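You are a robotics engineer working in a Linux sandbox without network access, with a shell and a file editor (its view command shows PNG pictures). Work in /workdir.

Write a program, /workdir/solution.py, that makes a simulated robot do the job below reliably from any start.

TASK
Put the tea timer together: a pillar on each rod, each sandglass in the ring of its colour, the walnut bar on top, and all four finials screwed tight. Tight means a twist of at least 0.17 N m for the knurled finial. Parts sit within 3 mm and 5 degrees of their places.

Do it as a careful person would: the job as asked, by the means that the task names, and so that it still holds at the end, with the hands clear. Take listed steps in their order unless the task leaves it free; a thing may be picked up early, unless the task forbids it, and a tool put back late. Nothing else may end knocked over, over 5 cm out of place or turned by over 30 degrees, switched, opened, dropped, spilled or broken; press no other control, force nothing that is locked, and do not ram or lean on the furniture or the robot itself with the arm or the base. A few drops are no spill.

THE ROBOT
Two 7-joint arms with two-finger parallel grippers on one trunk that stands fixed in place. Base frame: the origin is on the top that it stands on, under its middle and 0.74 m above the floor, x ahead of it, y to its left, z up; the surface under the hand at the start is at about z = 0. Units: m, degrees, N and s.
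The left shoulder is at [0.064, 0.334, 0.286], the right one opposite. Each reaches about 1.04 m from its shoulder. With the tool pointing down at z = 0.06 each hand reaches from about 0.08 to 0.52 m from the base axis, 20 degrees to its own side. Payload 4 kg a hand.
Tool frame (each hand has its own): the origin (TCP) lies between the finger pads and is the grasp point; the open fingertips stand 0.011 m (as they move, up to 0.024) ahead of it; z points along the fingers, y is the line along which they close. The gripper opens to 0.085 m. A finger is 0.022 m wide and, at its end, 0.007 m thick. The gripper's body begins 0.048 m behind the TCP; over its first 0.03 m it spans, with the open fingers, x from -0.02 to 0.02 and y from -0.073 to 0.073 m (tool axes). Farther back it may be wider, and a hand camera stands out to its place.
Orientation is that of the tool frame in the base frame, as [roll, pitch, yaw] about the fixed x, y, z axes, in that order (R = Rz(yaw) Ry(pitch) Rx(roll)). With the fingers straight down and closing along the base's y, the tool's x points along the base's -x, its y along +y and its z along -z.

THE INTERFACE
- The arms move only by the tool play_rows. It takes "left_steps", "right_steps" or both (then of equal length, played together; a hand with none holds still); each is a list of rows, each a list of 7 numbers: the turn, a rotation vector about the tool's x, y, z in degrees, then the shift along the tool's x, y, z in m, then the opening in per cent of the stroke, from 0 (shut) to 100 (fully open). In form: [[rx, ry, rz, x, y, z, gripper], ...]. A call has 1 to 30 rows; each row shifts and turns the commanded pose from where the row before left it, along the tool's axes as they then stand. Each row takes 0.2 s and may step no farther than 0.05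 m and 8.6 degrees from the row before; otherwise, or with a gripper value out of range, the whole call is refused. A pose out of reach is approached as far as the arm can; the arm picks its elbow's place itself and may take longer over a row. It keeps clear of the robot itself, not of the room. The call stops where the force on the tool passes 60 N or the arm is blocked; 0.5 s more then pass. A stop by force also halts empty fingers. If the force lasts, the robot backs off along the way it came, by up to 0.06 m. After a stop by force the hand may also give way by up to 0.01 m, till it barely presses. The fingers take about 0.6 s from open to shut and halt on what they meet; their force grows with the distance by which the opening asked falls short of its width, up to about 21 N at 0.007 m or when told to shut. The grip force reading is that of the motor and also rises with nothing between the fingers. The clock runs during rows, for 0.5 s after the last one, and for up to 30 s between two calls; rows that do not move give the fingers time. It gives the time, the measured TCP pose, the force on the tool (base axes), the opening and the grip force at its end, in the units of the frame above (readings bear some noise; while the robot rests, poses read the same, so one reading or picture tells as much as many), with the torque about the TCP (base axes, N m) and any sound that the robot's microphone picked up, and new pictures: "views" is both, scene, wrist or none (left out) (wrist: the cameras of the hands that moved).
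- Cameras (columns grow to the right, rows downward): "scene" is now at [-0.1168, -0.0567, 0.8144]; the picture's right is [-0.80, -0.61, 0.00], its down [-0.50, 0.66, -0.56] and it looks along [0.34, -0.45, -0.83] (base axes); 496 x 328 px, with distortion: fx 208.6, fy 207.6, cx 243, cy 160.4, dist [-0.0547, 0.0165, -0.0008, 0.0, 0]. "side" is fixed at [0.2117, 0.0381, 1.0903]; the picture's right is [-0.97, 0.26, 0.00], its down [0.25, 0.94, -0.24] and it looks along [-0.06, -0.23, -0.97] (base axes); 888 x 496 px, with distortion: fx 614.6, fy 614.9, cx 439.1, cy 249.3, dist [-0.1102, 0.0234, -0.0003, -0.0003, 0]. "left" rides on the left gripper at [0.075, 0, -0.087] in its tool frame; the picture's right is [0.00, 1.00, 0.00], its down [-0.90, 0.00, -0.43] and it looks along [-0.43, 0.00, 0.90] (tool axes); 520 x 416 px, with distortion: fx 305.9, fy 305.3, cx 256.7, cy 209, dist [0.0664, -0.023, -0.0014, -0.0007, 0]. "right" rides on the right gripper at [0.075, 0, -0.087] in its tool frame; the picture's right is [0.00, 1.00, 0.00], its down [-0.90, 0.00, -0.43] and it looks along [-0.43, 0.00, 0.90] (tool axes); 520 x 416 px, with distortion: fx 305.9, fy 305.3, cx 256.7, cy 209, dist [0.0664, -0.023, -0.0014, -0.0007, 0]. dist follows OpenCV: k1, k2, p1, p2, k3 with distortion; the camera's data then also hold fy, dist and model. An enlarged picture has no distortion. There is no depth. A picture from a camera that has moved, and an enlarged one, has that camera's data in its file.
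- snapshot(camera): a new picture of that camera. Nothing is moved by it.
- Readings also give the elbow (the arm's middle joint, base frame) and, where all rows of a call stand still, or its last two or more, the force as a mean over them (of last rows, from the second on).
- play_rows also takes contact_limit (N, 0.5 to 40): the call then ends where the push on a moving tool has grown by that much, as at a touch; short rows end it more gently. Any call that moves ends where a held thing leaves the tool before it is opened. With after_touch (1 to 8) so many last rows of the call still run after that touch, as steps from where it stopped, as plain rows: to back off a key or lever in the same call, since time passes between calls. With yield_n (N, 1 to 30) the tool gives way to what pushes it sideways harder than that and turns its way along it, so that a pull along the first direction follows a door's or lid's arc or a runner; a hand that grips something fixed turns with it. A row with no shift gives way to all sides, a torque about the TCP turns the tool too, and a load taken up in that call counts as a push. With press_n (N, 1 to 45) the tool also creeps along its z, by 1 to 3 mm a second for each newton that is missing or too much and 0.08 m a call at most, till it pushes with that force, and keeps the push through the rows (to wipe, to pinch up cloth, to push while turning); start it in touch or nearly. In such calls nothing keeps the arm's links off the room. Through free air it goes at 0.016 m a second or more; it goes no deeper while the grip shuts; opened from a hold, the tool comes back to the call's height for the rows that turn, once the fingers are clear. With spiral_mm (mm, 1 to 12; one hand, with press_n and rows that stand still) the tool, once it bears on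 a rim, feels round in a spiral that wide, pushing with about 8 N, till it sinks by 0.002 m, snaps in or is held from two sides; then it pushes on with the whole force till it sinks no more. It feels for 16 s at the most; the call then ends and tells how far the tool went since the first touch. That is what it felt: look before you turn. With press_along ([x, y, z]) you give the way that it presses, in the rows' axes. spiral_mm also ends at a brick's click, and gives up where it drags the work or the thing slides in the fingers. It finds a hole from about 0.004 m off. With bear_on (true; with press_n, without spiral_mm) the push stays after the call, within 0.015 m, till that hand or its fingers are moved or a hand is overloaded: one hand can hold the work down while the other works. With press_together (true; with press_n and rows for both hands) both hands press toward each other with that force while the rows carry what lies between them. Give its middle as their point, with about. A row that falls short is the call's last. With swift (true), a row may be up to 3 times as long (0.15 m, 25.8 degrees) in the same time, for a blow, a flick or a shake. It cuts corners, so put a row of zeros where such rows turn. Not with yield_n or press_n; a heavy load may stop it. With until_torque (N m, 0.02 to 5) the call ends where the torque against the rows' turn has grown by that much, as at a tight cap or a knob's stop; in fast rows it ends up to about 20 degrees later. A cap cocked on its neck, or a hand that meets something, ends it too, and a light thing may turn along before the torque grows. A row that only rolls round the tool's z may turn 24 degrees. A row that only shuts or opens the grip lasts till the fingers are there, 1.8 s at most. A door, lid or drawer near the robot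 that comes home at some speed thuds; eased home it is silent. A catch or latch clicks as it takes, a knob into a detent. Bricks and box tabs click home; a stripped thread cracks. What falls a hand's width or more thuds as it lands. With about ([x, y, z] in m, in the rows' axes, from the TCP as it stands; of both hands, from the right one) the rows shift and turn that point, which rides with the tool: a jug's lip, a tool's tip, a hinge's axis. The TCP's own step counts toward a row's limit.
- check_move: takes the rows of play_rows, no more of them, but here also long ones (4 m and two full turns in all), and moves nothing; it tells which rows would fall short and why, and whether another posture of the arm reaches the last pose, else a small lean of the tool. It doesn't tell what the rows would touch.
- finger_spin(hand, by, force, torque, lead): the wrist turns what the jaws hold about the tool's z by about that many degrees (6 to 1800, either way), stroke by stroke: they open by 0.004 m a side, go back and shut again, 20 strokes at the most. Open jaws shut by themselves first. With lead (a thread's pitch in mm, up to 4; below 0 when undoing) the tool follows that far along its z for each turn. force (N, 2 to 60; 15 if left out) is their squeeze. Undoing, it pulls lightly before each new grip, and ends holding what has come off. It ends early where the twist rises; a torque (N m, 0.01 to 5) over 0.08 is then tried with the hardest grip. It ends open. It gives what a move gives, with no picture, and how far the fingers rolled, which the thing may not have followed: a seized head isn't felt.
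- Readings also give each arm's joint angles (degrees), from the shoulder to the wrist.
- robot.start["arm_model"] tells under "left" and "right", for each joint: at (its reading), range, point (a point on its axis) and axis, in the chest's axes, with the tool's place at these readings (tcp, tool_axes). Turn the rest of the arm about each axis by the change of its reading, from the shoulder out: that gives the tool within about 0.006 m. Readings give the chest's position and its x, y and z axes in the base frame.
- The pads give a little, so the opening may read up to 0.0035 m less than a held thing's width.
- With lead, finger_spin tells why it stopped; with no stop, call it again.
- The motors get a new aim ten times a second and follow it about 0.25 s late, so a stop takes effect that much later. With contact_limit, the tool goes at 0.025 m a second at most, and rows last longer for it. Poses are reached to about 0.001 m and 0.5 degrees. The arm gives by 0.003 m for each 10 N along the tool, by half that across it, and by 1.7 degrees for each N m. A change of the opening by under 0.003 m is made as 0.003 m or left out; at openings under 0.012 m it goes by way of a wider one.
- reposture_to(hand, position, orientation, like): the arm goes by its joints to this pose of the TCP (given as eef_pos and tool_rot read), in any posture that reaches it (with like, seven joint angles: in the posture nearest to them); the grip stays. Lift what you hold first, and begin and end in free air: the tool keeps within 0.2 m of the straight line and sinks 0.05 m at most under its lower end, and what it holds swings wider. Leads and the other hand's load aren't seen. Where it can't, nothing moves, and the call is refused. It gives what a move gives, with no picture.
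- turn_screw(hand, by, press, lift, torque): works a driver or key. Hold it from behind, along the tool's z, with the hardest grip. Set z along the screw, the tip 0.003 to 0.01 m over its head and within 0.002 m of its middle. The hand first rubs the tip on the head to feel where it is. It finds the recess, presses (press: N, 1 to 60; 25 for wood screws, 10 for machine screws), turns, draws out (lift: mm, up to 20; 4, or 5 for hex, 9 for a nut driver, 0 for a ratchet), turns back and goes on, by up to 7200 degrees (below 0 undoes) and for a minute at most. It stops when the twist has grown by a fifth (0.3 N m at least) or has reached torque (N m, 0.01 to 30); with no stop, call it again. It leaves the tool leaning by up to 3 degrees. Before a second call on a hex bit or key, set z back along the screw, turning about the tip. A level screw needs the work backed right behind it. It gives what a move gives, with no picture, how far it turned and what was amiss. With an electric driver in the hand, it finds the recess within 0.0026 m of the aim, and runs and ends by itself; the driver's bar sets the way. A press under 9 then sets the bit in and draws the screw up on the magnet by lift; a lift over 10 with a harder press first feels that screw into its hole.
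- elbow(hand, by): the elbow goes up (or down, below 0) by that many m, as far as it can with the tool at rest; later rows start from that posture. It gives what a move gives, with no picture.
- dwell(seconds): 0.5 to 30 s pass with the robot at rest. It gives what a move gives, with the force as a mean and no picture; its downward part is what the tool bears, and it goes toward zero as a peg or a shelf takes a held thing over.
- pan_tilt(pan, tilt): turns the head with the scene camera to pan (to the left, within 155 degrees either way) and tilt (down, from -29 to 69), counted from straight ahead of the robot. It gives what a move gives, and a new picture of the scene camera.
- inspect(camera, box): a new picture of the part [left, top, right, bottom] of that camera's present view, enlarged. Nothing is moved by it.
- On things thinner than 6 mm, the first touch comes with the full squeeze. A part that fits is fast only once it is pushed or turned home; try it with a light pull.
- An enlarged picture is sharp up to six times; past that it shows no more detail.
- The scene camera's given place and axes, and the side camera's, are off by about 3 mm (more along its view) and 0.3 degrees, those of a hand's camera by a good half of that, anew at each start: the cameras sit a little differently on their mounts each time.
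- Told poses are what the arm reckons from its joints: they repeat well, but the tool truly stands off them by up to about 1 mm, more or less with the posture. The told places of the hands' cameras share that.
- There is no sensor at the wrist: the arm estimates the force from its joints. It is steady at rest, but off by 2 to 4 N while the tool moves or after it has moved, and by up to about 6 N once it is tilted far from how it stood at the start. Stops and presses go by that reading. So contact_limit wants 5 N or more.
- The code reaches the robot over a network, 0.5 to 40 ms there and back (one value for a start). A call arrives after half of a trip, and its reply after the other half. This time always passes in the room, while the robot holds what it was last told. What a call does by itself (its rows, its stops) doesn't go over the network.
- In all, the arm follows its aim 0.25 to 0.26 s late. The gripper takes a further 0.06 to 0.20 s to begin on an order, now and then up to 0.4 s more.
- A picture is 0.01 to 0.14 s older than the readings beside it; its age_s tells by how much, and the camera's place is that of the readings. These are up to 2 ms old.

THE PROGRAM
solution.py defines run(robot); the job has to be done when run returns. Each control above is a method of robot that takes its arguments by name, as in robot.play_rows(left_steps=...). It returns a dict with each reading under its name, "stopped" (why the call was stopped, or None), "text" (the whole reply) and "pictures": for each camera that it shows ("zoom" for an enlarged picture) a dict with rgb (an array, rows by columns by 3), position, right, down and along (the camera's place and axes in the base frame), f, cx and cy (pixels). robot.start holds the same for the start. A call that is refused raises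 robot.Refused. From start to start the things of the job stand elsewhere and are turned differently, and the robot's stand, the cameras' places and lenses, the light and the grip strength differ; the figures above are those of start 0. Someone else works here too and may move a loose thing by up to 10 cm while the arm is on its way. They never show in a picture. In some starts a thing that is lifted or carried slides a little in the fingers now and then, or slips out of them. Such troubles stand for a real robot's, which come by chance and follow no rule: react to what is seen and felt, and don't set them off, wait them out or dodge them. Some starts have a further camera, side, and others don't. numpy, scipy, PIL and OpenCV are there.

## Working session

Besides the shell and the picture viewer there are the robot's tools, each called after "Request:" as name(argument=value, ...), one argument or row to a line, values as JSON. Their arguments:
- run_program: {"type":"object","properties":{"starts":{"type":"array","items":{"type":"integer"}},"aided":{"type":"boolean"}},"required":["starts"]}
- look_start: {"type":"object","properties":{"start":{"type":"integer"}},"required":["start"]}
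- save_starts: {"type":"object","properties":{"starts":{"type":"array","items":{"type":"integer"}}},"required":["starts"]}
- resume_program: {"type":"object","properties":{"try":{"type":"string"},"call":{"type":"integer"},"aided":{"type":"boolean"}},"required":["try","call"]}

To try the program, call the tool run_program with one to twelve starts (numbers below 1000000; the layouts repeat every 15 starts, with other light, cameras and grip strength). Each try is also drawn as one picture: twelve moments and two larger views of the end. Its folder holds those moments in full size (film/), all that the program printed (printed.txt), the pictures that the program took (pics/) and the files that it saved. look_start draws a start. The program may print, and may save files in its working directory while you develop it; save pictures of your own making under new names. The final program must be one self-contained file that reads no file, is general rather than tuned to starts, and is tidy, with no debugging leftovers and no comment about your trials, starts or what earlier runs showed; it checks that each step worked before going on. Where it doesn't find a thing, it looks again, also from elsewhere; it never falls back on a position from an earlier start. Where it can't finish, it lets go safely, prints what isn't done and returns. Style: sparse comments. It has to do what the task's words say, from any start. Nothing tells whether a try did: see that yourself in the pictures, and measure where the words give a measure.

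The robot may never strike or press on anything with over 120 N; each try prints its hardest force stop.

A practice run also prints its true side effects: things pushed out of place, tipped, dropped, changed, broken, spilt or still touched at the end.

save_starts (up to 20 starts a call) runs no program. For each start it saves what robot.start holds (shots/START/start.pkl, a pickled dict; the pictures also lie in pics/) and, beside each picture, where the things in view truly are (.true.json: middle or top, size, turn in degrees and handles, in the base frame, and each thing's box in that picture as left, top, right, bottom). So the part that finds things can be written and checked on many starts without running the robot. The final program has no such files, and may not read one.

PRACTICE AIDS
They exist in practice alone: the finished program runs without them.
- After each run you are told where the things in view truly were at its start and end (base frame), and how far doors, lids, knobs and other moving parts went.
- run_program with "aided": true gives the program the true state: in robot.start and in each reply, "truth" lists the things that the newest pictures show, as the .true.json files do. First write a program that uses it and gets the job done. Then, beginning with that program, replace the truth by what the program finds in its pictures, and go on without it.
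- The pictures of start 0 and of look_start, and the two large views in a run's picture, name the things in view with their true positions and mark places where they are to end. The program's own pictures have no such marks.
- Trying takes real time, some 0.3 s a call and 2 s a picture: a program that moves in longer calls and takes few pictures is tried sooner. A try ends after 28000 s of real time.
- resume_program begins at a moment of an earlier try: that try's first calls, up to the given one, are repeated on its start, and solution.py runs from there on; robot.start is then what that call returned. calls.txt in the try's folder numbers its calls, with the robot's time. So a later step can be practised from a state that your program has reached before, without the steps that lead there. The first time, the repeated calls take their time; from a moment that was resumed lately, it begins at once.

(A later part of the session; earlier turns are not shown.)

```bash
cd /workdir && cat src/c_plan.py src/d_drive.py
```

```text
# ---------------------------------------------------------------- planning

YAWS = np.radians(np.arange(0, 360, 7.5))
LEANS = np.radians([0, -10, 10, -20, 20, -30, 30, -40, 40, -50, 50, -60])
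PAD_DEPTH = {"pillar": 0.013, "glass": 0.007, "bar": 0.001, "finial": 0.020}
ARM_GAP = 0.026


def open_gap(kind):
    return WIDTH[kind] + (0.018 if kind == "bar" else 0.012)


def shortfall(value, wanted):
    """A cost that grows as a margin shrinks, and is endless where there is none."""
    return np.where(value > 0, np.maximum(1 - value / wanted, 0) ** 2, np.inf)


def lowest(balls):
    return (balls[..., 2] - balls[..., 3]).min(-1)


def sweep(postures):
    """The postures passed on joint moves through the given ones."""
    return np.concatenate([np.linspace(a, b, 2 + int(np.abs(b - a)[:6].max() / 0.04 + abs(b[6] - a[6]) / 0.2))
                           for a, b in zip(postures, postures[1:])])


@dataclass
class Stop:
    """Tool poses from the free air above the things down to a grasp or a set-down."""
    poses: np.ndarray
    cost: float


@dataclass
class Transfer:
    arm: Arm
    grasp: np.ndarray
    pick: Stop
    cost: float


class Space:
    """What the arms must keep clear of: the robot, the things and whatever lies beyond them."""

    def __init__(self, arms, start):
        self.arms = arms
        self.things, self.refused = [], []
        self.clutter = KDTree(np.zeros((0, 3)))
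        self.known = [MAST] + [arm.column + [0, 0, 0, 0.02] for arm in arms]
        self.known += [np.concatenate(arm.body(arm.joints(start), hand_balls(STROKE))) for arm in arms]
        self.random = np.random.default_rng(0)
        self.widen([])

    def widen(self, things):
        """The arms stay over the ground that they and the job's things are known to take up."""
        self.known += [np.array([(*thing.middle, 0.13)]) for thing in things]
        balls = np.concatenate(self.known)
        self.normals = spokes(32)[0][:, :2].T
        self.bounds = (balls[:, :2] @ self.normals + balls[:, 3:]).max(0) + 0.02

    def other(self, arm):
        return self.arms[1 - self.arms.index(arm)]

    def solids(self, without=()):
        return [solid for thing in self.things if thing not in without for solid in solids_of(thing)]

    @staticmethod
    def thing_gap(balls, solids):
        gap = np.ones(balls.shape[:-2])
        low, high = balls[..., :3].reshape(-1, 3).min(0), balls[..., :3].reshape(-1, 3).max(0)
        for solid in solids:
            middle = -solid[0][:3, 3] @ solid[0][:3, :3]
            if np.linalg.norm(middle - np.clip(middle, low, high)) < np.linalg.norm(solid[1]) + 0.07:
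                gap = np.minimum(gap, (solid_distance(solid, balls[..., :3]) - balls[..., 3]).min(-1))
        return gap

    def clutter_gap(self, balls):
        return (self.clutter.query(balls[..., :3], distance_upper_bound=0.15)[0] - balls[..., 3] - 0.012).min(-1, initial=1)

    def fixture_gap(self, balls):
        posts = np.concatenate([MAST] + [arm.column for arm in self.arms])
        return np.minimum(ball_distance(balls, posts), self.thing_gap(balls, TRUNK_SOLIDS))

    def robot_gap(self, arm, q, hand):
        """The room left toward the bounds and toward the gaps that the robot keeps to itself."""
        upper, fore, hand = arm.body(q, hand)
        whole = np.concatenate([upper[..., 2:, :], fore, hand], -2)
        own = np.linalg.norm(hand[..., :, None, :3] - upper[..., None, 1:7, :3], axis=-1)
        return np.min([ball_distance(whole, MAST) - 0.008,
                       ball_distance(whole, self.other(arm).column) - 0.021,
                       ball_distance(hand, arm.column) - 0.013,
                       self.thing_gap(hand, TRUNK_SOLIDS),
                       (own - hand[..., 3:] - upper[..., None, 1:7, 3]).min((-1, -2)) - 0.005,
                       (self.bounds - whole[..., :2] @ self.normals - whole[..., 3:]).min((-1, -2))], 0)

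    def pose_cost(self, arm, poses, gap, solids):
        """The cost of each row of tool poses."""
        q, slack = arm.solve(poses)
        cost = 3 * shortfall(slack.min(-1) - np.radians(1), np.radians(7))
        cost[np.abs(np.diff(q, axis=-2)).max((-1, -2), initial=0) > np.radians(50)] = np.inf
        for other, pose in self.refused:
            cost[(other is arm) & (np.abs(poses - pose).max((-1, -2)) < 0.03).any(-1)] = np.inf
        live = np.isfinite(cost)
        if not live.any():
            return cost
        q, hand = q[live], hand_balls(gap)
        balls = moved_balls(poses[live], hand)
        room = np.minimum(self.thing_gap(balls, solids + TRUNK_SOLIDS), lowest(balls[..., hand[:, 3] > 0.015, :]))
        extra = 6 * shortfall(room.min(-1) - 0.001, 0.014)
        room = self.robot_gap(arm, q, hand).min(-1)
        extra += 8 * shortfall(room + 0.008, 0.034) + 15 * ramp(room, 0.002, -0.008)
        extra += 12 * shortfall(np.maximum(self.clutter_gap(balls).min(-1) + 0.01, 1e-3), 0.035)
        extra += 2 * shortfall(np.abs(q[..., 5]).min(-1) + 1e-3, np.radians(25))
        extra += 3 * ramp(ball_distance(np.concatenate(arm.body(q, hand), -2), self.other(arm).raised).min(-1), 0.05, -0.03)
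        cost[live] += extra + 0.3 * ramp(q[..., 1], 0.4, 1.4).max(-1) + 0.15 * (q[..., 6] ** 2).max(-1) / np.pi
        return cost

    def stops(self, arm, kind, tools, grasp, solids, straight):
        """The ways down to tool poses: upright over the last stretch, else along the tool's axis."""
        load = moved_balls(grasp, load_balls(kind))
        hand = np.concatenate([hand_balls(open_gap(kind)), load])
        rise = np.maximum(CARRY_LEVEL - lowest(moved_balls(tools, hand)), 0.02)[:, None] * [1, 0.7, 0.4, 0.22, 0]
        back = tools[:, None, :3, 2] / np.minimum(tools[:, None, 2:3, 2], -0.6) * [1, 1, 0]
        ways, costs = [], []
        for slant in (0.0, 0.6):
            poses = shifted(tools[:, None], rise[..., None] * UP + slant * np.maximum(rise - straight, 0)[..., None] * back)
            cost = self.pose_cost(arm, poses, open_gap(kind), solids) + slant
            gaps = self.fixture_gap(moved_balls(poses, load))
            cost += 3 * shortfall(gaps.min(-1) + np.maximum(0.003 - gaps[:, -1], 0), 0.01)
            if slant:
                gaps = self.thing_gap(moved_balls(poses, load), solids)
                cost += 3 * shortfall(np.where(rise > straight, gaps, 1).min(-1) - 0.006, 0.02)
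            ways.append(poses)
            costs.append(cost)
        best = np.argmin(costs, 0)
        return sorted((Stop(ways[k][i], costs[k][i]) for i, k in enumerate(best) if np.isfinite(costs[k][i])),
                      key=lambda stop: stop.cost)

    @staticmethod
    def spins(kind, pose):
        """The poses of a thing that look the same as this one and can be gripped level."""
        if kind == "bar":
            return pose @ frame(rot=turn(2, np.array([0, np.pi])))
        if pose[2, 2] > 0.9:
            return frame(apply(pose, HEIGHT[kind] * UP) - HEIGHT[kind] * UP, turn(2, YAWS))
        across = unit(np.cross(UP, pose[:3, 2]))
        level = frame(pose[:3, 3], np.stack([np.cross(across, pose[:3, 2]), across, pose[:3, 2]], 1))
        ends = [level] + [level @ frame((0, 0, HEIGHT[kind]), turn(1, np.pi))] * (kind == "pillar")
        return np.array([end @ frame(rot=turn(2, angle)) for end in ends for angle in (0, np.pi)])

    @staticmethod
    def grasp(kind, spin, lean, along):
        """The thing's pose in the tool frame for one way of gripping it."""
        axes, tip = tool_axes(0, lean), fingertips(WIDTH[kind])
        pads = np.array([along, 0, HEIGHT[kind] - PAD_DEPTH[kind]])
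        tool = spin @ frame(pads - axes[:, 2] * (tip - 0.019), axes)
        corners = apply(tool, [(x, 0, tip) for x in (-0.011, 0.011)])
        floor = max(lowest(moved_balls(spin, load_balls(kind))) - 0.008 * (kind == "bar"), 0)
        lift = floor + 0.0018 - corners[:, 2].min()
        if lift > 0:
            share = 0.5 + 0.5 * min(abs(tool[2, 0]) / 0.85, 1)
            low = corners[np.argsort(corners[:, 2])].T @ [share, 1 - share]
            tool = shifted(tool, (apply(spin, pads) - low) * [1, 1, 0] + lift * UP)
        return inverse(tool) @ spin

    def picks(self, arm, thing, lean, along):
        """Pairs of a grasp and the best way to take the thing with it."""
        spins, solids = self.spins(thing.kind, thing.pose), self.solids([thing])
        straight = 0.04 if thing.kind == "pillar" else 0.02
        for group in [spins] if thing.upright else spins[:, None]:
            grasp = self.grasp(thing.kind, group[0], lean, along)
            tools = group @ inverse(grasp)
            if tools[0, 2, 2] < -0.48:
                yield from ((grasp, stop) for stop in self.stops(arm, thing.kind, tools, grasp, solids, straight)[:1])

    def places(self, arm, thing, grasp, goal):
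        """The ways to set a held thing down at the goal."""
        tools = self.spins(thing.kind, goal) @ inverse(grasp)
        return self.stops(arm, thing.kind, tools, grasp, self.solids([thing]), 1.0)

    def transfers(self, thing, goals, limit=np.inf):
        """For each goal, the cheapest way to bring the thing there in one grip, or None."""
        best, bars = [None] * len(goals), np.full(len(goals), limit)
        for lean in LEANS:
            for along in (0.0, -0.02, 0.02) if thing.kind == "bar" else (0.0,):
                price = 0.3 * (lean != 0) + 25 * abs(along) + (lean / np.radians(25 if thing.upright else 45)) ** 2
                for arm in self.arms:
                    for grasp, pick in self.picks(arm, thing, lean, along) if price < bars.max(initial=0) else []:
                        for i in np.flatnonzero(price + pick.cost < bars):
                            for place in self.places(arm, thing, grasp, goals[i])[:1]:
                                cost = price + pick.cost + place.cost
                                if cost < bars[i]:
                                    best[i], bars[i] = Transfer(arm, grasp, pick, cost), cost
        return best

    @staticmethod
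    def rolls(arm, points, angles):
        """Upright tool poses at the points, with the wrist's last joint at each of the angles."""
        out = points - arm.shoulder
        return frame(points[..., None, :], tool_axes(np.arctan2(out[..., 1], out[..., 0])[..., None] - angles))

    def wrenches(self, arm, finial):
        """The way down to a finial on its rod, and the angle through which the hand can turn it at a time."""
        grasp, step = self.grasp("finial", frame(), 0.0, 0.0), np.radians(10)
        tools = self.rolls(arm, finial.at + inverse(grasp)[:3, 3], np.arange(-12, 13) * step)
        solids = self.solids([finial] + [thing for thing in self.things if thing.kind == "bar"])
        costs = self.pose_cost(arm, shifted(tools[:, None], [0.05 * UP, -0.005 * UP]), open_gap("finial"), solids)
        spans = [(costs[i:i + n + 1].max() + 30 / n, i, n) for n in range(5, 17) for i in range(len(costs) - n)]
        cost, first, count = min(spans)
        return Stop(shifted(tools[first], [0.05 * UP, 0 * UP]), cost), count * step

    def lookouts(self, arm, point, mount):
        """Tool poses, the best first, from which the hand's camera has the point before it."""
        leans, reaches = np.radians([0, -17, 20, -35, 35, -55]), np.array([0.3, 0.37, 0.46])
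        yaw, lean, reach = [values.ravel() for values in np.meshgrid(YAWS[::4], leans, reaches)]
        axes = tool_axes(yaw, lean)
        ahead = apply(mount, reach[:, None] * unit(np.array([0, -0.15, 1])))
        poses = frame(point - (axes @ ahead[..., None])[..., 0], axes)
        sights = balls_along((poses @ mount)[:, :3, 3], np.broadcast_to(point, (len(poses), 3)), 0.01, 12)
        costs = self.pose_cost(arm, poses[:, None], STROKE, self.solids()) + 4 * reach + lean ** 2
        costs += 3 * (self.fixture_gap(sights[:, :-1]) < 0)
        costs[lowest(moved_balls(poses, hand_balls(STROKE))) < CARRY_LEVEL] = np.inf
        return [Stop(poses[i:i + 1], costs[i]) for i in np.argsort(costs) if np.isfinite(costs[i])]

    def margins(self, arm, q, hand, solids, others):
        """For each posture, the room toward the robot, the things, the other arm and the ground."""
        body = arm.body(q, hand)
        return np.stack([self.robot_gap(arm, q, hand),
                         np.minimum(self.thing_gap(body[2], solids), self.clutter_gap(body[2])) - 0.005,
                         ball_distance(np.concatenate(body, -2)[..., 1:, :], others) - ARM_GAP,
                         lowest(body[2]) - CARRY_LEVEL + 0.025], -1)

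    def route(self, arm, start, end, hand, solids, others):
        """Postures that lead from start to end with room to spare, or None."""
        ends = np.array([start, end])
        at_ends = self.margins(arm, ends, hand, solids, others) - 0.002
        if at_ends[1, 2] < -0.007:
            return None

        def clear(q, wanted):
            away = np.abs(q[:, None] - ends)[..., :6].max(-1)
            needed = np.minimum((at_ends + 0.08 * away[..., None]).min(1), wanted)
            return (self.margins(arm, q, hand, solids, others) >= needed).all(-1)

        def linked(a, b, wanted):
            q = sweep([a, b])
            return clear(q[::4], wanted).all() and clear(q, wanted).all()

        spread = np.array([0.3, 0.3, 0, 0.35, 0.12, 0.3, 0.9]) * np.linspace(0.15, 1.8, 700)[:, None]
        for wanted in (0.012, 0.002):
            if linked(start, end, wanted):
                return [start, end]
            vias = start + self.random.uniform(size=(700, 1)) * (end - start) + self.random.normal(size=(700, 7)) * spread
            vias = vias[(arm.slack(vias) > 0.02) & (arm.forward(vias)[2][:, 2, 2] < -0.45)]
            trees = [[[start]], [[end]]]
            for via in vias[clear(vias, wanted)][:110]:
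                branches = []
                for tree in trees:
                    nearest = sorted(tree[1:], key=lambda branch: np.abs(branch[-1] - via).sum())[:2]
                    branch = next((b for b in tree[:1] + nearest if linked(b[-1], via, wanted)), None)
                    if branch:
                        branches.append(branch)
                        tree.append(branch + [via])
                if len(branches) == 2:
                    return branches[0] + [via] + branches[1][::-1]
        return None

    def parkings(self, arm, now, hand, avoid, spare):
        """Postures that leave room for the balls to avoid, and if possible for the spare ones; the best first."""
        shapes = np.radians([(12, 92, 76), (0, 100, 80), (-15, 105, 90), (28, 70, 82), (-28, 110, 98)])
        q = np.array([(yaw, a, 0, b, 0, c, roll) for yaw in np.radians(np.arange(-130, 131, 10))
                      for a, b, c in shapes for roll in (np.clip(now[6], -2.3, 2.3), 0.0)])
        room = self.robot_gap(arm, q, hand)
        q, room = q[room > 0.003], room[room > 0.003]
        bodies = np.concatenate(arm.body(q, hand), -2)[:, 2:]
        cost = 2 * shortfall(room, 0.04) + 0.3 * np.abs(q - now).max(-1)
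        cost += 8 * shortfall(np.array([ball_distance(body, avoid) for body in bodies]) - ARM_GAP, 0.06)
        cost += 4 * ramp(np.array([ball_distance(body, spare) for body in bodies]), 0.07, -0.07)
        return [q[i] for i in np.argsort(cost)[:5] if np.isfinite(cost[i])]


# ---------------------------------------------------------------- driving the robot

class Dropped(Trouble):
    """The held thing has left the fingers."""

    def __init__(self, thing):
        super().__init__(f"the {thing.name} slipped out of the fingers")
        self.thing = thing


class Blocked(Trouble):
    """The arm cannot take the planned way."""


class Driver:
    """Moves the arms and keeps track of what they were told and what they hold."""

    def __init__(self, robot, space):
        self.robot, self.space, self.reading = robot, space, robot.start
        self.aim = {arm: self.tool(arm) for arm in space.arms}
        self.opening = {arm: 100.0 for arm in space.arms}
        self.held = {}

    def call(self, control, **arguments):
        try:
            reply = getattr(self.robot, control)(**arguments)
        except self.robot.Refused as refusal:
            raise Blocked(f"{control} was refused: {refusal}") from None
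        if "left_eef_pos" in reply:
            self.reading = reply
        return reply

    def tool(self, arm):
        rot = Rotation.from_euler("xyz", self.reading[arm.name + "_tool_rot"], degrees=True)
        return frame(self.reading[arm.name + "_eef_pos"], rot.as_matrix())

    def gap(self, arm):
        return self.reading[arm.name + "_finger_gap"]

    def hand(self, arm):
        balls = hand_balls(self.gap(arm))
        if arm in self.held:
            thing, grasp = self.held[arm]
            balls = np.concatenate([balls, moved_balls(grasp, load_balls(thing.kind))])
        return balls

    def balls(self, arm):
        return np.concatenate(arm.body(arm.joints(self.reading), self.hand(arm)))

    def check_hold(self, arm):
        if arm in self.held:
            thing, grasp = self.held[arm]
            thing.pose = self.tool(arm) @ grasp
            if self.gap(arm) < 0.008:
                raise Dropped(self.held.pop(arm)[0])

    def steps(self, arm, poses, pace):
        """Rows that lead through the poses, and the pose that each of them ends at."""
        rows, ends, at = [], [], self.aim[arm]
        for pose in poses:
            spin = Rotation.from_matrix(at[:3, :3].T @ pose[:3, :3]).as_rotvec()
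            way = pose[:3, 3] - at[:3, 3]
            count = int(max(np.linalg.norm(way) / pace, np.linalg.norm(spin) / 0.1)) + 1
            for _ in range(count):
                step = np.r_[at[:3, :3].T @ way, spin] / count
                rows.append([*np.degrees(step[3:]).tolist(), *step[:3].tolist(), self.opening[arm]])
                at = at @ nudge(step)
                ends.append(at)
        return rows, ends

    def can_follow(self, arm, poses):
        rows = self.steps(arm, poses, 0.045)[0][:30]
        return "short" not in self.call("check_move", **{arm.name + "_steps": rows})["text"]

    def follow(self, arm, poses, pace=0.025, touch=None):
        """Moves in straight lines through the poses; tells whether it got to the last unhindered."""
        rows, ends = self.steps(arm, poses, pace)
        options = {"contact_limit": touch} if touch else {}
        for first in range(0, len(rows), 30):
            reply = self.call("play_rows", **{arm.name + "_steps": rows[first:first + 30]}, **options)
            trail = np.array([self.aim[arm]] + ends[first:first + 30])
            self.aim[arm] = trail[-1]
            if reply["stopped"]:
                self.aim[arm] = nearest_on(trail, self.tool(arm))
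            self.check_hold(arm)
            if reply["stopped"]:
                return False
        return True

    def glide(self, arm, poses):
        """Moves gently through what should be free air."""
        if not self.follow(arm, poses, 0.01, touch=12):
            self.space.refused.append((arm, poses[0]))
            raise Trouble(f"the {arm.name} hand met something on its way")

    def miss(self, arm, pose):
        return pose[:3, 3] - self.tool(arm)[:3, 3]

    def settle(self, arm, pose, within=0.0004):
        """Trims the aim until the tool stands at the pose; returns the trim."""
        for _ in range(3):
            miss = self.miss(arm, pose)
            if np.hypot(*miss[:2]) < within:
                break
            self.follow(arm, [shifted(self.aim[arm], 0.7 * np.clip(miss, -0.003, 0.003))])
        return self.aim[arm][:3, 3] - pose[:3, 3]

    def grip(self, arm, gap):
        self.opening[arm] = float(np.clip(100 * gap / STROKE, 0, 100))
        self.call("play_rows", **{arm.name + "_steps": [[0, 0, 0, 0, 0, 0, self.opening[arm]]]})

    def check_width(self, arm, kind):
        if abs(self.gap(arm) + 0.001 - WIDTH[kind]) > 0.004:
            raise Trouble(f"the fingers did not close on the {kind}")

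    def release(self, arm, gap):
        self.held.pop(arm, None)
        self.grip(arm, gap)

    def feel_in(self, arm):
        """Feels round for the hole under the held thing."""
        self.call("play_rows", **{arm.name + "_steps": [[0] * 7] * 3}, press_n=8, spiral_mm=3,
                  press_along=(-self.aim[arm][2, :3]).tolist())
        self.aim[arm] = self.tool(arm)
        self.check_hold(arm)

    def roll(self, arm, angle):
        """Rolls the hand about its own axis."""
        count = int(abs(angle) / 0.4) + 1
        row = [0, 0, np.degrees(angle) / count, 0, 0, 0, self.opening[arm]]
        if self.call("play_rows", **{arm.name + "_steps": [row] * count})["stopped"]:
            self.aim[arm] = self.tool(arm)
            raise Trouble(f"the {arm.name} hand could not turn")
        self.aim[arm] = self.aim[arm] @ frame(rot=turn(2, angle))

    def roll_back(self, arm, pose):
        """Rolls the open, upright hand anticlockwise to the pose."""
        self.roll(arm, 0.5 - (heading(pose) - heading(self.aim[arm]) + 0.5) % (2 * np.pi))
        self.follow(arm, [pose])

    def wind(self, arm, pose, angle, dip=0.0):
        """One quick clockwise stroke on a finial, with the fingers lower than the pose by dip."""
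        self.roll_back(arm, pose)
        if dip:
            self.follow(arm, [shifted(pose, -dip * UP)])
        self.grip(arm, 0)
        self.check_width(arm, "finial")
        self.roll(arm, angle)
        self.grip(arm, open_gap("finial"))
        if dip:
            self.follow(arm, [shifted(self.aim[arm], dip * UP)])

    def twist(self, arm, pose, angle, torque):
        """One clockwise stroke that feels the twist; tells whether it rose to the torque."""
        self.roll_back(arm, pose)
        reply = self.call("finger_spin", hand=arm.name, by=np.degrees(angle), torque=torque)
        self.aim[arm], self.opening[arm] = self.tool(arm), 100 * self.gap(arm) / STROKE
        return "torque" in (reply["stopped"] or "")

    def rise(self, arm):
        """Takes the hand and its load straight up out of the things."""
        balls = moved_balls(self.aim[arm], self.hand(arm))
        up = CARRY_LEVEL - lowest(balls)
        if up > 0.01:
            self.follow(arm, [shifted(self.aim[arm], up * UP)], touch=15)

    def repose(self, arm, q, pose=None):
        pose = arm.forward(q)[2] if pose is None else pose
        angles = Rotation.from_matrix(pose[:3, :3]).as_euler("xyz", degrees=True)
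        reply = self.call("reposture_to", hand=arm.name, position=pose[:3, 3].tolist(),
                          orientation=angles.tolist(), like=np.degrees(q * arm.signs).tolist())
        self.aim[arm] = self.tool(arm) if reply["stopped"] else pose
        self.check_hold(arm)
        if reply["stopped"]:
            raise Blocked(reply["stopped"])

    def way_to(self, arm, q):
        space = self.space
        solids = space.solids([self.held[arm][0]] if arm in self.held else [])
        return space.route(arm, arm.joints(self.reading), q, self.hand(arm), solids, self.balls(space.other(arm)))

    def go(self, arm, path, pose=None):
        """Goes through the postures in legs short enough for the tool to keep near a straight line."""
        postures = [q for a, b in zip(path, path[1:]) for q in np.linspace(a, b, 2 + int(np.abs(b - a)[:6].max()))[1:]]
        for q in postures[:-1]:
            self.repose(arm, q)
        self.repose(arm, postures[-1], pose)

    def park(self, arm, avoid, spare):
        avoid = np.concatenate([avoid, self.balls(self.space.other(arm))])
        for q in self.space.parkings(arm, arm.joints(self.reading), self.hand(arm), avoid, spare):
            path = self.way_to(arm, q)
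            if path:
                self.go(arm, path)
                return True
        return False

    def bulk(self, arm, postures):
        return np.concatenate(arm.body(np.array(postures), self.hand(arm)), -2).reshape(-1, 4)

    def make_room(self, arm, poses, anyway=False):
        """Has the other arm make way if it stands near the way through these poses."""
        other, stations = self.space.other(arm), arm.solve(poses)[0]
        avoid, spare = self.bulk(arm, stations), self.bulk(arm, sweep([arm.joints(self.reading), *stations])[::3])
        if anyway or ball_distance(self.balls(other)[2:], spare) < ARM_GAP + 0.025:
            if not self.park(other, avoid, spare):
                self.park(arm, other.column, other.column + [0.15, 0, 0.1, 0.3])
                self.park(other, avoid, spare)

    def travel(self, arm, poses):
        """Goes through the free air to the first pose, with room for the rest."""
        q = arm.solve(poses[0])[0]
        for anyway in (False, True):
            self.make_room(arm, poses, anyway)
            path = self.way_to(arm, q)
            if path:
                return self.go(arm, path, poses[0])
        raise Blocked(f"the {arm.name} arm has no clear way")


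def nearest_on(trail, pose):
    """The pose on a trail of poses that lies nearest to the given one."""
    starts, ways = trail[:-1, :3, 3], np.diff(trail[:, :3, 3], axis=0)
    shares = np.clip(((pose[:3, 3] - starts) * ways).sum(1) / np.maximum((ways ** 2).sum(1), 1e-12), 0, 1)
    points = starts + shares[:, None] * ways
    k = np.linalg.norm(points - pose[:3, 3], axis=1).argmin()
    return frame(points[k], trail[k + int(shares[k] > 0.5), :3, :3])
```

```bash
cd /workdir && cat src/e_sight.py
```

```text
# ---------------------------------------------------------------- pictures

# The least and greatest hue in degrees, and the saturations at which a colour begins and is full.
HUES = {"red": (-35, 18, 0.12, 0.3), "walnut": (16, 50, 0.12, 0.28), "wood": (46, 88, 0.09, 0.2),
        "brass": (48, 86, 0.36, 0.56), "yellow": (72, 108, 0.16, 0.4), "green": (114, 180, 0.1, 0.28)}
GREY = 128.0


def tint(colours, hue):
    """How surely balanced colours have a hue, from 0 to 1."""
    red, green, blue = np.moveaxis(np.log(np.maximum(colours, 0) + 4), -1, 0)
    saturation = np.hypot(red - green, green - blue)
    if hue in HUES:
        low, high, pale, full = HUES[hue]
        angle = np.degrees(np.arctan2(green - blue, red - green))
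        return ramp(angle, low - 5, low + 5) * ramp(angle, high + 5, high - 5) * ramp(saturation, pale, full)
    return ramp(np.abs(green - np.log(GREY) + 0.33), 0.72, 0.62) * ramp(saturation, 0.2, 0.13)


def balance(rgb):
    """The gains that make the picture's commonest pale colour, the table's, a plain grey."""
    colours = cv2.blur(np.float32(rgb), (5, 5))[::4, ::4].reshape(-1, 3)
    colours = colours[(colours.min(1) > 45) & (colours.max(1) < 235)]
    chroma = -np.diff(np.log(colours), axis=1)
    bins = np.arange(-0.3, 0.5, 0.01)
    counts = np.histogram2d(*chroma.T, [bins, bins], weights=np.exp(-(chroma ** 2).sum(1) / 0.05))[0]
    peak = np.unravel_index(ndimage.gaussian_filter(counts, 1.5).argmax(), counts.shape)
    return GREY / np.median(colours[np.abs(chroma - bins[list(peak)]).max(1) < 0.04], axis=0)


def camera_pose(picture):
    return frame(picture["position"], np.stack([picture[key] for key in ("right", "down", "along")], 1))


def sample(image, pixels):
    pixels = np.float32(pixels)
    flat = pixels.reshape(-1, 2)
    flat = np.resize(flat, (len(flat) // 1000 + 1, 1000, 2))
    values = cv2.remap(image, flat, None, cv2.INTER_LINEAR, borderMode=cv2.BORDER_REPLICATE)
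    return values.reshape((-1,) + image.shape[2:])[:pixels[..., 0].size].reshape(pixels.shape[:-1] + image.shape[2:])


def crossed(solid, eye, points, margin):
    """Whether the lines of sight to the points pass through a solid."""
    into, half = solid
    start, half = apply(into, eye), half + margin
    way = apply(into, points) - start
    flat = slice(-1 if len(half) == 2 else -3, None)
    with np.errstate(all="ignore"):
        a, b = [(side * half[flat] - start[flat]) / way[:, flat] for side in (-1, 1)]
        near, far = np.minimum(a, b).max(1), np.maximum(a, b).min(1)
        if len(half) == 2:
            square, toward = (way[:, :2] ** 2).sum(1), -way[:, :2] @ start[:2]
            root = np.sqrt(toward ** 2 - square * (start[:2] @ start[:2] - half[0] ** 2))
            near, far = np.maximum(near, (toward - root) / square), np.minimum(far, (toward + root) / square)
    return (near < far) & (far > 0) & (near < 1 - 0.003 / np.linalg.norm(way, axis=1))


def hand_solids(tool, gap):
    """What the gripper hides from its own camera."""
    tip = fingertips(gap)
    parts = [((0.023, 0.008, 0.04), 0.004, tip - 0.04), ((0.026, 0.012, 0.04), 0.012, tip - 0.058),
             ((0.036, 0.030, 0.04), 0.014, tip - 0.082)]
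    solids = [box(tool @ frame((0, side * (gap / 2 + out), 0)), size, foot)
              for size, out, foot in parts for side in (-1, 1)]
    return solids + [box(tool, (0.04, 0.146, 0.03), -0.078)]


class View:
    """A picture with its camera, and the parts of the robot that stand in its way."""

    def __init__(self, picture, balls, solids, gain=1.0, correction=np.eye(4)):
        self.rgb = np.float32(picture["rgb"] * gain)
        self.told = camera_pose(picture)
        self.pose = self.told @ correction
        self.focal = np.array([picture["f"], picture.get("fy", picture["f"])])
        self.centre = np.array([picture["cx"], picture["cy"]])
        self.size = np.array(self.rgb.shape[1::-1])
        self.lens = picture.get("dist", np.zeros(5))
        self.balls, self.solids, self.tints = balls, solids, {}

    @property
    def eye(self):
        return self.pose[:3, 3]

    def project(self, points):
        local = (points - self.eye) @ self.pose[:3, :3]
        x, y = np.moveaxis(local[..., :2] / np.maximum(local[..., 2:], 1e-3), -1, 0)
        k1, k2, p1, p2, k3 = self.lens
        square = np.minimum(x * x + y * y, 3.0)
        scale = 1 + square * (k1 + square * (k2 + square * k3)) + 2 * (p1 * y + p2 * x)
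        return np.stack([x * scale + p2 * square, y * scale + p1 * square], -1) * self.focal + self.centre

    def frames(self, points, border=3):
        pixels = self.project(points)
        ahead = (points - self.eye) @ self.pose[:3, 2] > 0.02
        return ahead & (pixels > border).all(-1) & (pixels < self.size - 1 - border).all(-1)

    def sees(self, points, solids=(), own=()):
        seen = self.frames(points)
        points = points[seen]
        reach = np.linalg.norm(points - self.eye, axis=1, keepdims=True)
        balls = self.balls[:, :3] - self.eye
        along = np.float32((points - self.eye) / reach) @ np.float32(balls.T)
        passing = (along ** 2 > (balls ** 2).sum(1) - self.balls[:, 3] ** 2) & (along > 0) & (along < reach)
        hidden = passing.any(1)
        for group, margin in ((self.solids, 0.0005), (solids, 0.001), (own, -0.0005)):
            for solid in group:
                hidden |= crossed(solid, self.eye, points, margin)
        seen[seen] = ~hidden
        return seen

    def tinted(self, hue):
        if hue not in self.tints:
            self.tints[hue] = np.float32(tint(cv2.GaussianBlur(self.rgb, (0, 0), 0.7), hue))
        return self.tints[hue]


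# ---------------------------------------------------------------- fitting edges

def edge_rows(hue, points, tangent, face, other, outward=None):
    """Points on an edge with its direction, the two faces that meet there, and the way out of its colour."""
    columns = np.broadcast_arrays(points, tangent, face, other, face + other if outward is None else outward)
    return hue, np.stack(columns, -2).reshape(-1, 5, 3)


def circle_edges(hue, at, radius, face=UP, side=1):
    out, along = spokes(int(12 + 1500 * radius))
    return [edge_rows(hue, at + radius * out, along, face, face, side * out)]


def cylinder_edges(hue, radius, low, high, x=0.0):
    out, along = spokes(int(12 + 2000 * radius))
    rims = [edge_rows(hue, (x, 0, z) + radius * out, along, out, face) for z, face in ((low, -UP), (high, UP))]
    out = spokes(60)[0][:, None]
    heights = np.linspace(low, high, 4 + int((high - low) / 0.005))[1:-1, None] * UP
    facets = [out @ turn(2, side * np.pi / 60) for side in (-1, 1)]
    return rims + [edge_rows(hue, (x, 0, 0) + radius * out + heights, UP, *facets)]


def box_edges(hue, size):
    half, axes, rows = np.array(size) / 2, np.eye(3), []
    for i, j, k in ((0, 1, 2), (1, 2, 0), (2, 0, 1)):
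        steps = np.linspace(-half[i], half[i], 3 + int(size[i] / 0.005))[1:-1, None] * axes[i] + half[2] * UP
        rows += [edge_rows(hue, steps + (a + b) * half, axes[i], a, b)
                 for a in (axes[j], -axes[j]) for b in (axes[k], -axes[k])]
    return rows


@cache
def edges_of(kind, colour):
    height, radius = HEIGHT.get(kind), WIDTH.get(kind, 0) / 2
    if kind == "pillar":
        rows = cylinder_edges("brass", radius, 0, height)
        rows += circle_edges("hole", height * UP, BORE) + circle_edges("hole", 0 * UP, BORE, -UP)
    elif kind == "glass":
        rows = cylinder_edges(colour, radius, 0, CAP) + cylinder_edges(colour, radius, height - CAP, height)
    elif kind == "finial":
        rows = cylinder_edges("brass", radius, 0, DRUM) + circle_edges("any", height * UP, 0.003)
    elif kind == "bar":
        rows = box_edges("walnut", BAR)
        rows += [row for x in RODS for row in circle_edges("hole", (x, 0, height), BAR_HOLE)]
    elif kind == "holder":
        rows = box_edges("wood", HOLDER)
        rows += [row for x in SOCKETS for row in circle_edges("any", (x, 0, HOLDER[2]), 0.0095)]
    else:
        rows = box_edges("any", SLAB) + [row for x in RODS for row in cylinder_edges("any", 0.003, SLAB[2], 0.132, x)]
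        for hue, x in RINGS.items():
            rows += circle_edges(hue, (x, 0, SLAB[2]), RING_RADIUS)
            rows += circle_edges(hue, (x, 0, SLAB[2]), RING_BORE, side=-1)
        if colour == "walnut":
            rows += [(hue, part + np.outer([1, 0, 0, 0, 0], BAR_SEAT * UP)) for hue, part in box_edges(colour, BAR)]
    return np.concatenate([[hue] * len(part) for hue, part in rows]), np.concatenate([part for _, part in rows])


class Match:
    """The edges of a thing that a view should show, and the likely edges of the picture near them."""

    def __init__(self, view, thing, solids, reach):
        hues, rows = edges_of(thing.kind, thing.colour)
        toward = apply(inverse(thing.pose), view.eye) - rows[:, 0]
        facing = (rows[:, 2:4] * toward[:, None]).sum(-1) > 0
        marking = (rows[:, 2] == rows[:, 3]).all(-1)
        crease = facing.all(1) & ~marking
        shown = facing.any(1) & (~crease | (np.abs(rows[:, 2] * rows[:, 3]).sum(-1) < 0.5))
        points = apply(thing.pose, rows[:, 0])
        shown[shown] = ~np.any([crossed(own, view.eye, points[shown], -0.0005) for own in solids_of(thing)], 0)
        self.view, self.whole = view, max((shown & ~crease).sum(), 1)
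        shown[shown] = view.sees(points[shown], solids)
        hues, rows, points, self.crease = hues[shown], rows[shown], points[shown], crease[shown]
        self.hues, self.points, self.pixels = hues, rows[:, 0], view.project(points)
        along, out = [view.project(points + 1e-4 * rows[:, k] @ thing.pose[:3, :3].T) - self.pixels for k in (1, 4)]
        self.normals = unit(along[:, ::-1] * [1, -1])
        self.normals *= np.where((self.normals * out).sum(1, keepdims=True) < 0, -1, 1)
        self.scale = view.focal[0] / max(np.linalg.norm(thing.middle - view.eye), 0.08)
        self.reach = max(reach * self.scale, 2.5)
        self.offsets, self.merits = self.edges()

    def edges(self):
        steps = np.arange(-np.ceil(self.reach) - 4, np.ceil(self.reach) + 4.1, 0.5)
        line = self.pixels[:, None] + steps[:, None] * self.normals[:, None]
        beside = self.normals[:, None, ::-1] * [1, -1]
        colours = np.mean([sample(self.view.rgb, line + k * beside) for k in (-1, 0, 1)], 0)
        slope = ndimage.gaussian_filter1d(colours, 1.4, axis=1, order=1) * 2
        strength = np.linalg.norm(slope, axis=-1) / np.sqrt(ndimage.uniform_filter1d(colours.mean(-1), 9, axis=1) + 10)
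        inner, outer = np.roll(colours, 4, axis=1), np.roll(colours, -4, axis=1)
        fits = np.ones(strength.shape)
        for hue in set(self.hues) - {"any"}:
            k = self.hues == hue
            if hue == "hole":
                fits[k] = slope[k].sum(-1) > 0
            else:
                fits[k] = 0.25 + 0.75 * tint(inner[k], hue) * (1 - 0.6 * tint(outer[k], hue) * ~self.crease[k, None])
        before, after = np.roll(strength, 1, axis=1), np.roll(strength, -1, axis=1)
        peak = (strength > before) & (strength >= after) & (np.abs(steps) <= self.reach)
        merits = peak * fits * ramp(strength, 0.15, 0.9)
        offsets = steps + 0.25 * (before - after) / np.minimum(before + after - 2 * strength, -1e-6)
        best = np.argsort(-merits, axis=1)[:, :5]
        return np.take_along_axis(offsets, best, 1), np.take_along_axis(merits, best, 1)

    def moved(self, pose):
        """How far the thing's edges go along their normals if it takes another pose."""
        return ((self.view.project(apply(pose, self.points)) - self.pixels) * self.normals).sum(1)

    def pull(self, moved, blur):
        """The offset that each edge is drawn to, and how firmly."""
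        weights = self.merits * np.exp(-0.5 * ((self.offsets - moved[:, None]) / blur) ** 2)
        total = weights.sum(1)
        return (weights * self.offsets).sum(1) / (total + 1e-9), total / (total + 0.3)

    def support(self):
        """The merit of the picture's edge at each outline point."""
        blur = max(0.9, 0.0005 * self.scale)
        return (self.merits * np.exp(-0.5 * (self.offsets / blur) ** 2)).max(1, initial=0)[~self.crease]


def adjust(views, placed, solids, spread, reach):
    """The step, of about the given spread, for which placed(view, step) lies on each view's edges."""
    step, spread = np.zeros(len(spread)), np.array(spread) + 1e-7
    for share in (1.0, 0.4, 0.1):
        matches = [Match(view, placed(view, step), solids, share * reach) for view in views]
        slopes = [np.stack([match.moved(placed(match.view, step + 1e-4 * axis).pose) / 1e-4
                            for axis in np.eye(len(step))], 1) for match in matches]
        change = np.zeros(len(step))
        for sharpness in (0.7, 0.55, 0.4, 0.3, 0.22, 0.22):
            system, drive = np.diag(spread ** -2.0), -step / spread ** 2
            for match, slope in zip(matches, slopes):
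                blur = max(sharpness * match.reach, 0.7)
                offsets, weights = match.pull(slope @ change, blur)
                weights = weights / (blur + 0.3) ** 2
                system, drive = system + slope.T * weights @ slope, drive + slope.T @ (weights * offsets)
            change = np.linalg.solve(system, drive)
        step = step + change
    return step


def rated(view, thing, solids):
    """The thing with the share of its outline that is in sight, and how well the picture bears that out."""
    support = (match := Match(view, thing, solids, 0)).support()
    return replace(thing, seen=len(support) / match.whole, score=support.sum() / (len(support) + 5))


def fit(view, thing, solids, spread, reach, pivot=None):
    """The thing laid on the picture's edges; it may shift and turn by about spread in the pivot's axes."""
    pivot = frame(thing.middle) if pivot is None else pivot

    def placed(_, step):
        return replace(thing, pose=pivot @ nudge(step) @ inverse(pivot) @ thing.pose)

    return rated(view, placed(view, adjust([view], placed, solids, spread, reach)), solids)


# ---------------------------------------------------------------- finding things

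def grid(low, high, step):
    x, y = np.meshgrid(np.arange(low[0], high[0], step), np.arange(low[1], high[1], step), indexing="ij")
    return np.stack([x, y, 0 * x], -1)


def stencils(thing, step):
    """For level cuts through a thing at the origin: the height, and what lies in and around it."""
    if thing.kind == "ring":
        out = np.linalg.norm(grid([-10 * step] * 2, [10.5 * step] * 2, step), axis=-1)
        off = np.abs(out - (RING_RADIUS + RING_BORE) / 2)
        yield SLAB[2], off < 0.0025, (off > 0.006) & (off < 0.011)
        return
    for solid in solids_of(thing)[:2 if thing.kind == "glass" else 1]:
        pose, half = inverse(solid[0]), solid[1]
        reach = step * np.ceil((np.linalg.norm(pose[:2, 3]) + np.linalg.norm(half) + 0.014) / step)
        distance = solid_distance(solid, grid([-reach] * 2, [reach + step / 2] * 2, step) + pose[2, 3] * UP)
        rise = half[-1] - 0.004 if thing.upright else 0.0
        for height in pose[2, 3] + np.arange(rise, min(0.03 - rise, rise - 0.001), -0.022):
            yield round(height, 3), distance < -0.001, (distance > 0.007) & (distance < 0.014)


def spot(view, thing, near, within, solids, most):
    """The places, and headings, at which the view's colours best fit a thing that rests like this one."""
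    is_long = thing.kind in ("holder", "bar")
    step = 0.005 if is_long else 0.003
    headings = np.radians(np.arange(0, 180, 7.5 if is_long else 180 if thing.upright else 15))
    colour = view.tinted({"bar": "walnut", "holder": "wood"}.get(thing.kind, thing.colour or "brass"))
    floor = grid(near - within, near + within, step)
    framed = np.argwhere(view.frames(floor + thing.middle))
    if not len(framed):
        return []
    floor = floor[tuple(slice(max(low - 8, 0), high + 9) for low, high in zip(framed.min(0), framed.max(0)))]
    cuts, scores = {}, []
    for angle in headings:
        total = weight = 0.0
        for height, *masks in stencils(replace(thing, pose=frame(rot=turn(2, angle)) @ thing.pose), step):
            if height not in cuts:
                seen = np.float32(view.sees(floor + height * UP, solids))
                cuts[height] = np.dstack([seen * sample(colour, view.project(floor + height * UP)), seen])
            inside, around = [cv2.filter2D(cuts[height], -1, mask / mask.sum(), borderType=cv2.BORDER_CONSTANT)
                              for mask in masks]
            share = np.minimum(inside[..., 1], 2 * around[..., 1])
            contrast = inside[..., 0] / (inside[..., 1] + 0.02) - around[..., 0] / (around[..., 1] + 0.02)
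            total, weight = total + share * contrast, weight + 0.8 * share + 0.2
        scores.append(total / weight)
    best, score = np.argmax(scores, 0), np.max(scores, 0)
    peaks = np.argwhere((score > 0.16) & (score == ndimage.maximum_filter(score, 9)))
    peaks = sorted(map(tuple, peaks), key=lambda peak: -score[peak])[:most]
    return [replace(thing, pose=frame(floor[peak], turn(2, headings[best[peak]])) @ thing.pose, score=score[peak])
            for peak in peaks]


def spot_base(view, near, within, solids):
    """Poses of the base that pairs of coloured rings point to."""
    rings = [ring for hue in RINGS for ring in spot(view, Thing("ring", frame(), hue), near, within, solids, 4)]
    seeds = []
    for a, b in combinations(rings, 2):
        span, way = RINGS[b.colour] - RINGS[a.colour], b.at - a.at
        if span and abs(np.linalg.norm(way) - span) < 0.008:
            pose = frame(a.at, turn(2, np.arctan2(way[1], way[0]))) @ frame((-RINGS[a.colour], 0, 0))
            seeds.append(Thing("base", pose, score=(a.score + b.score) / 2))
    return seeds
```

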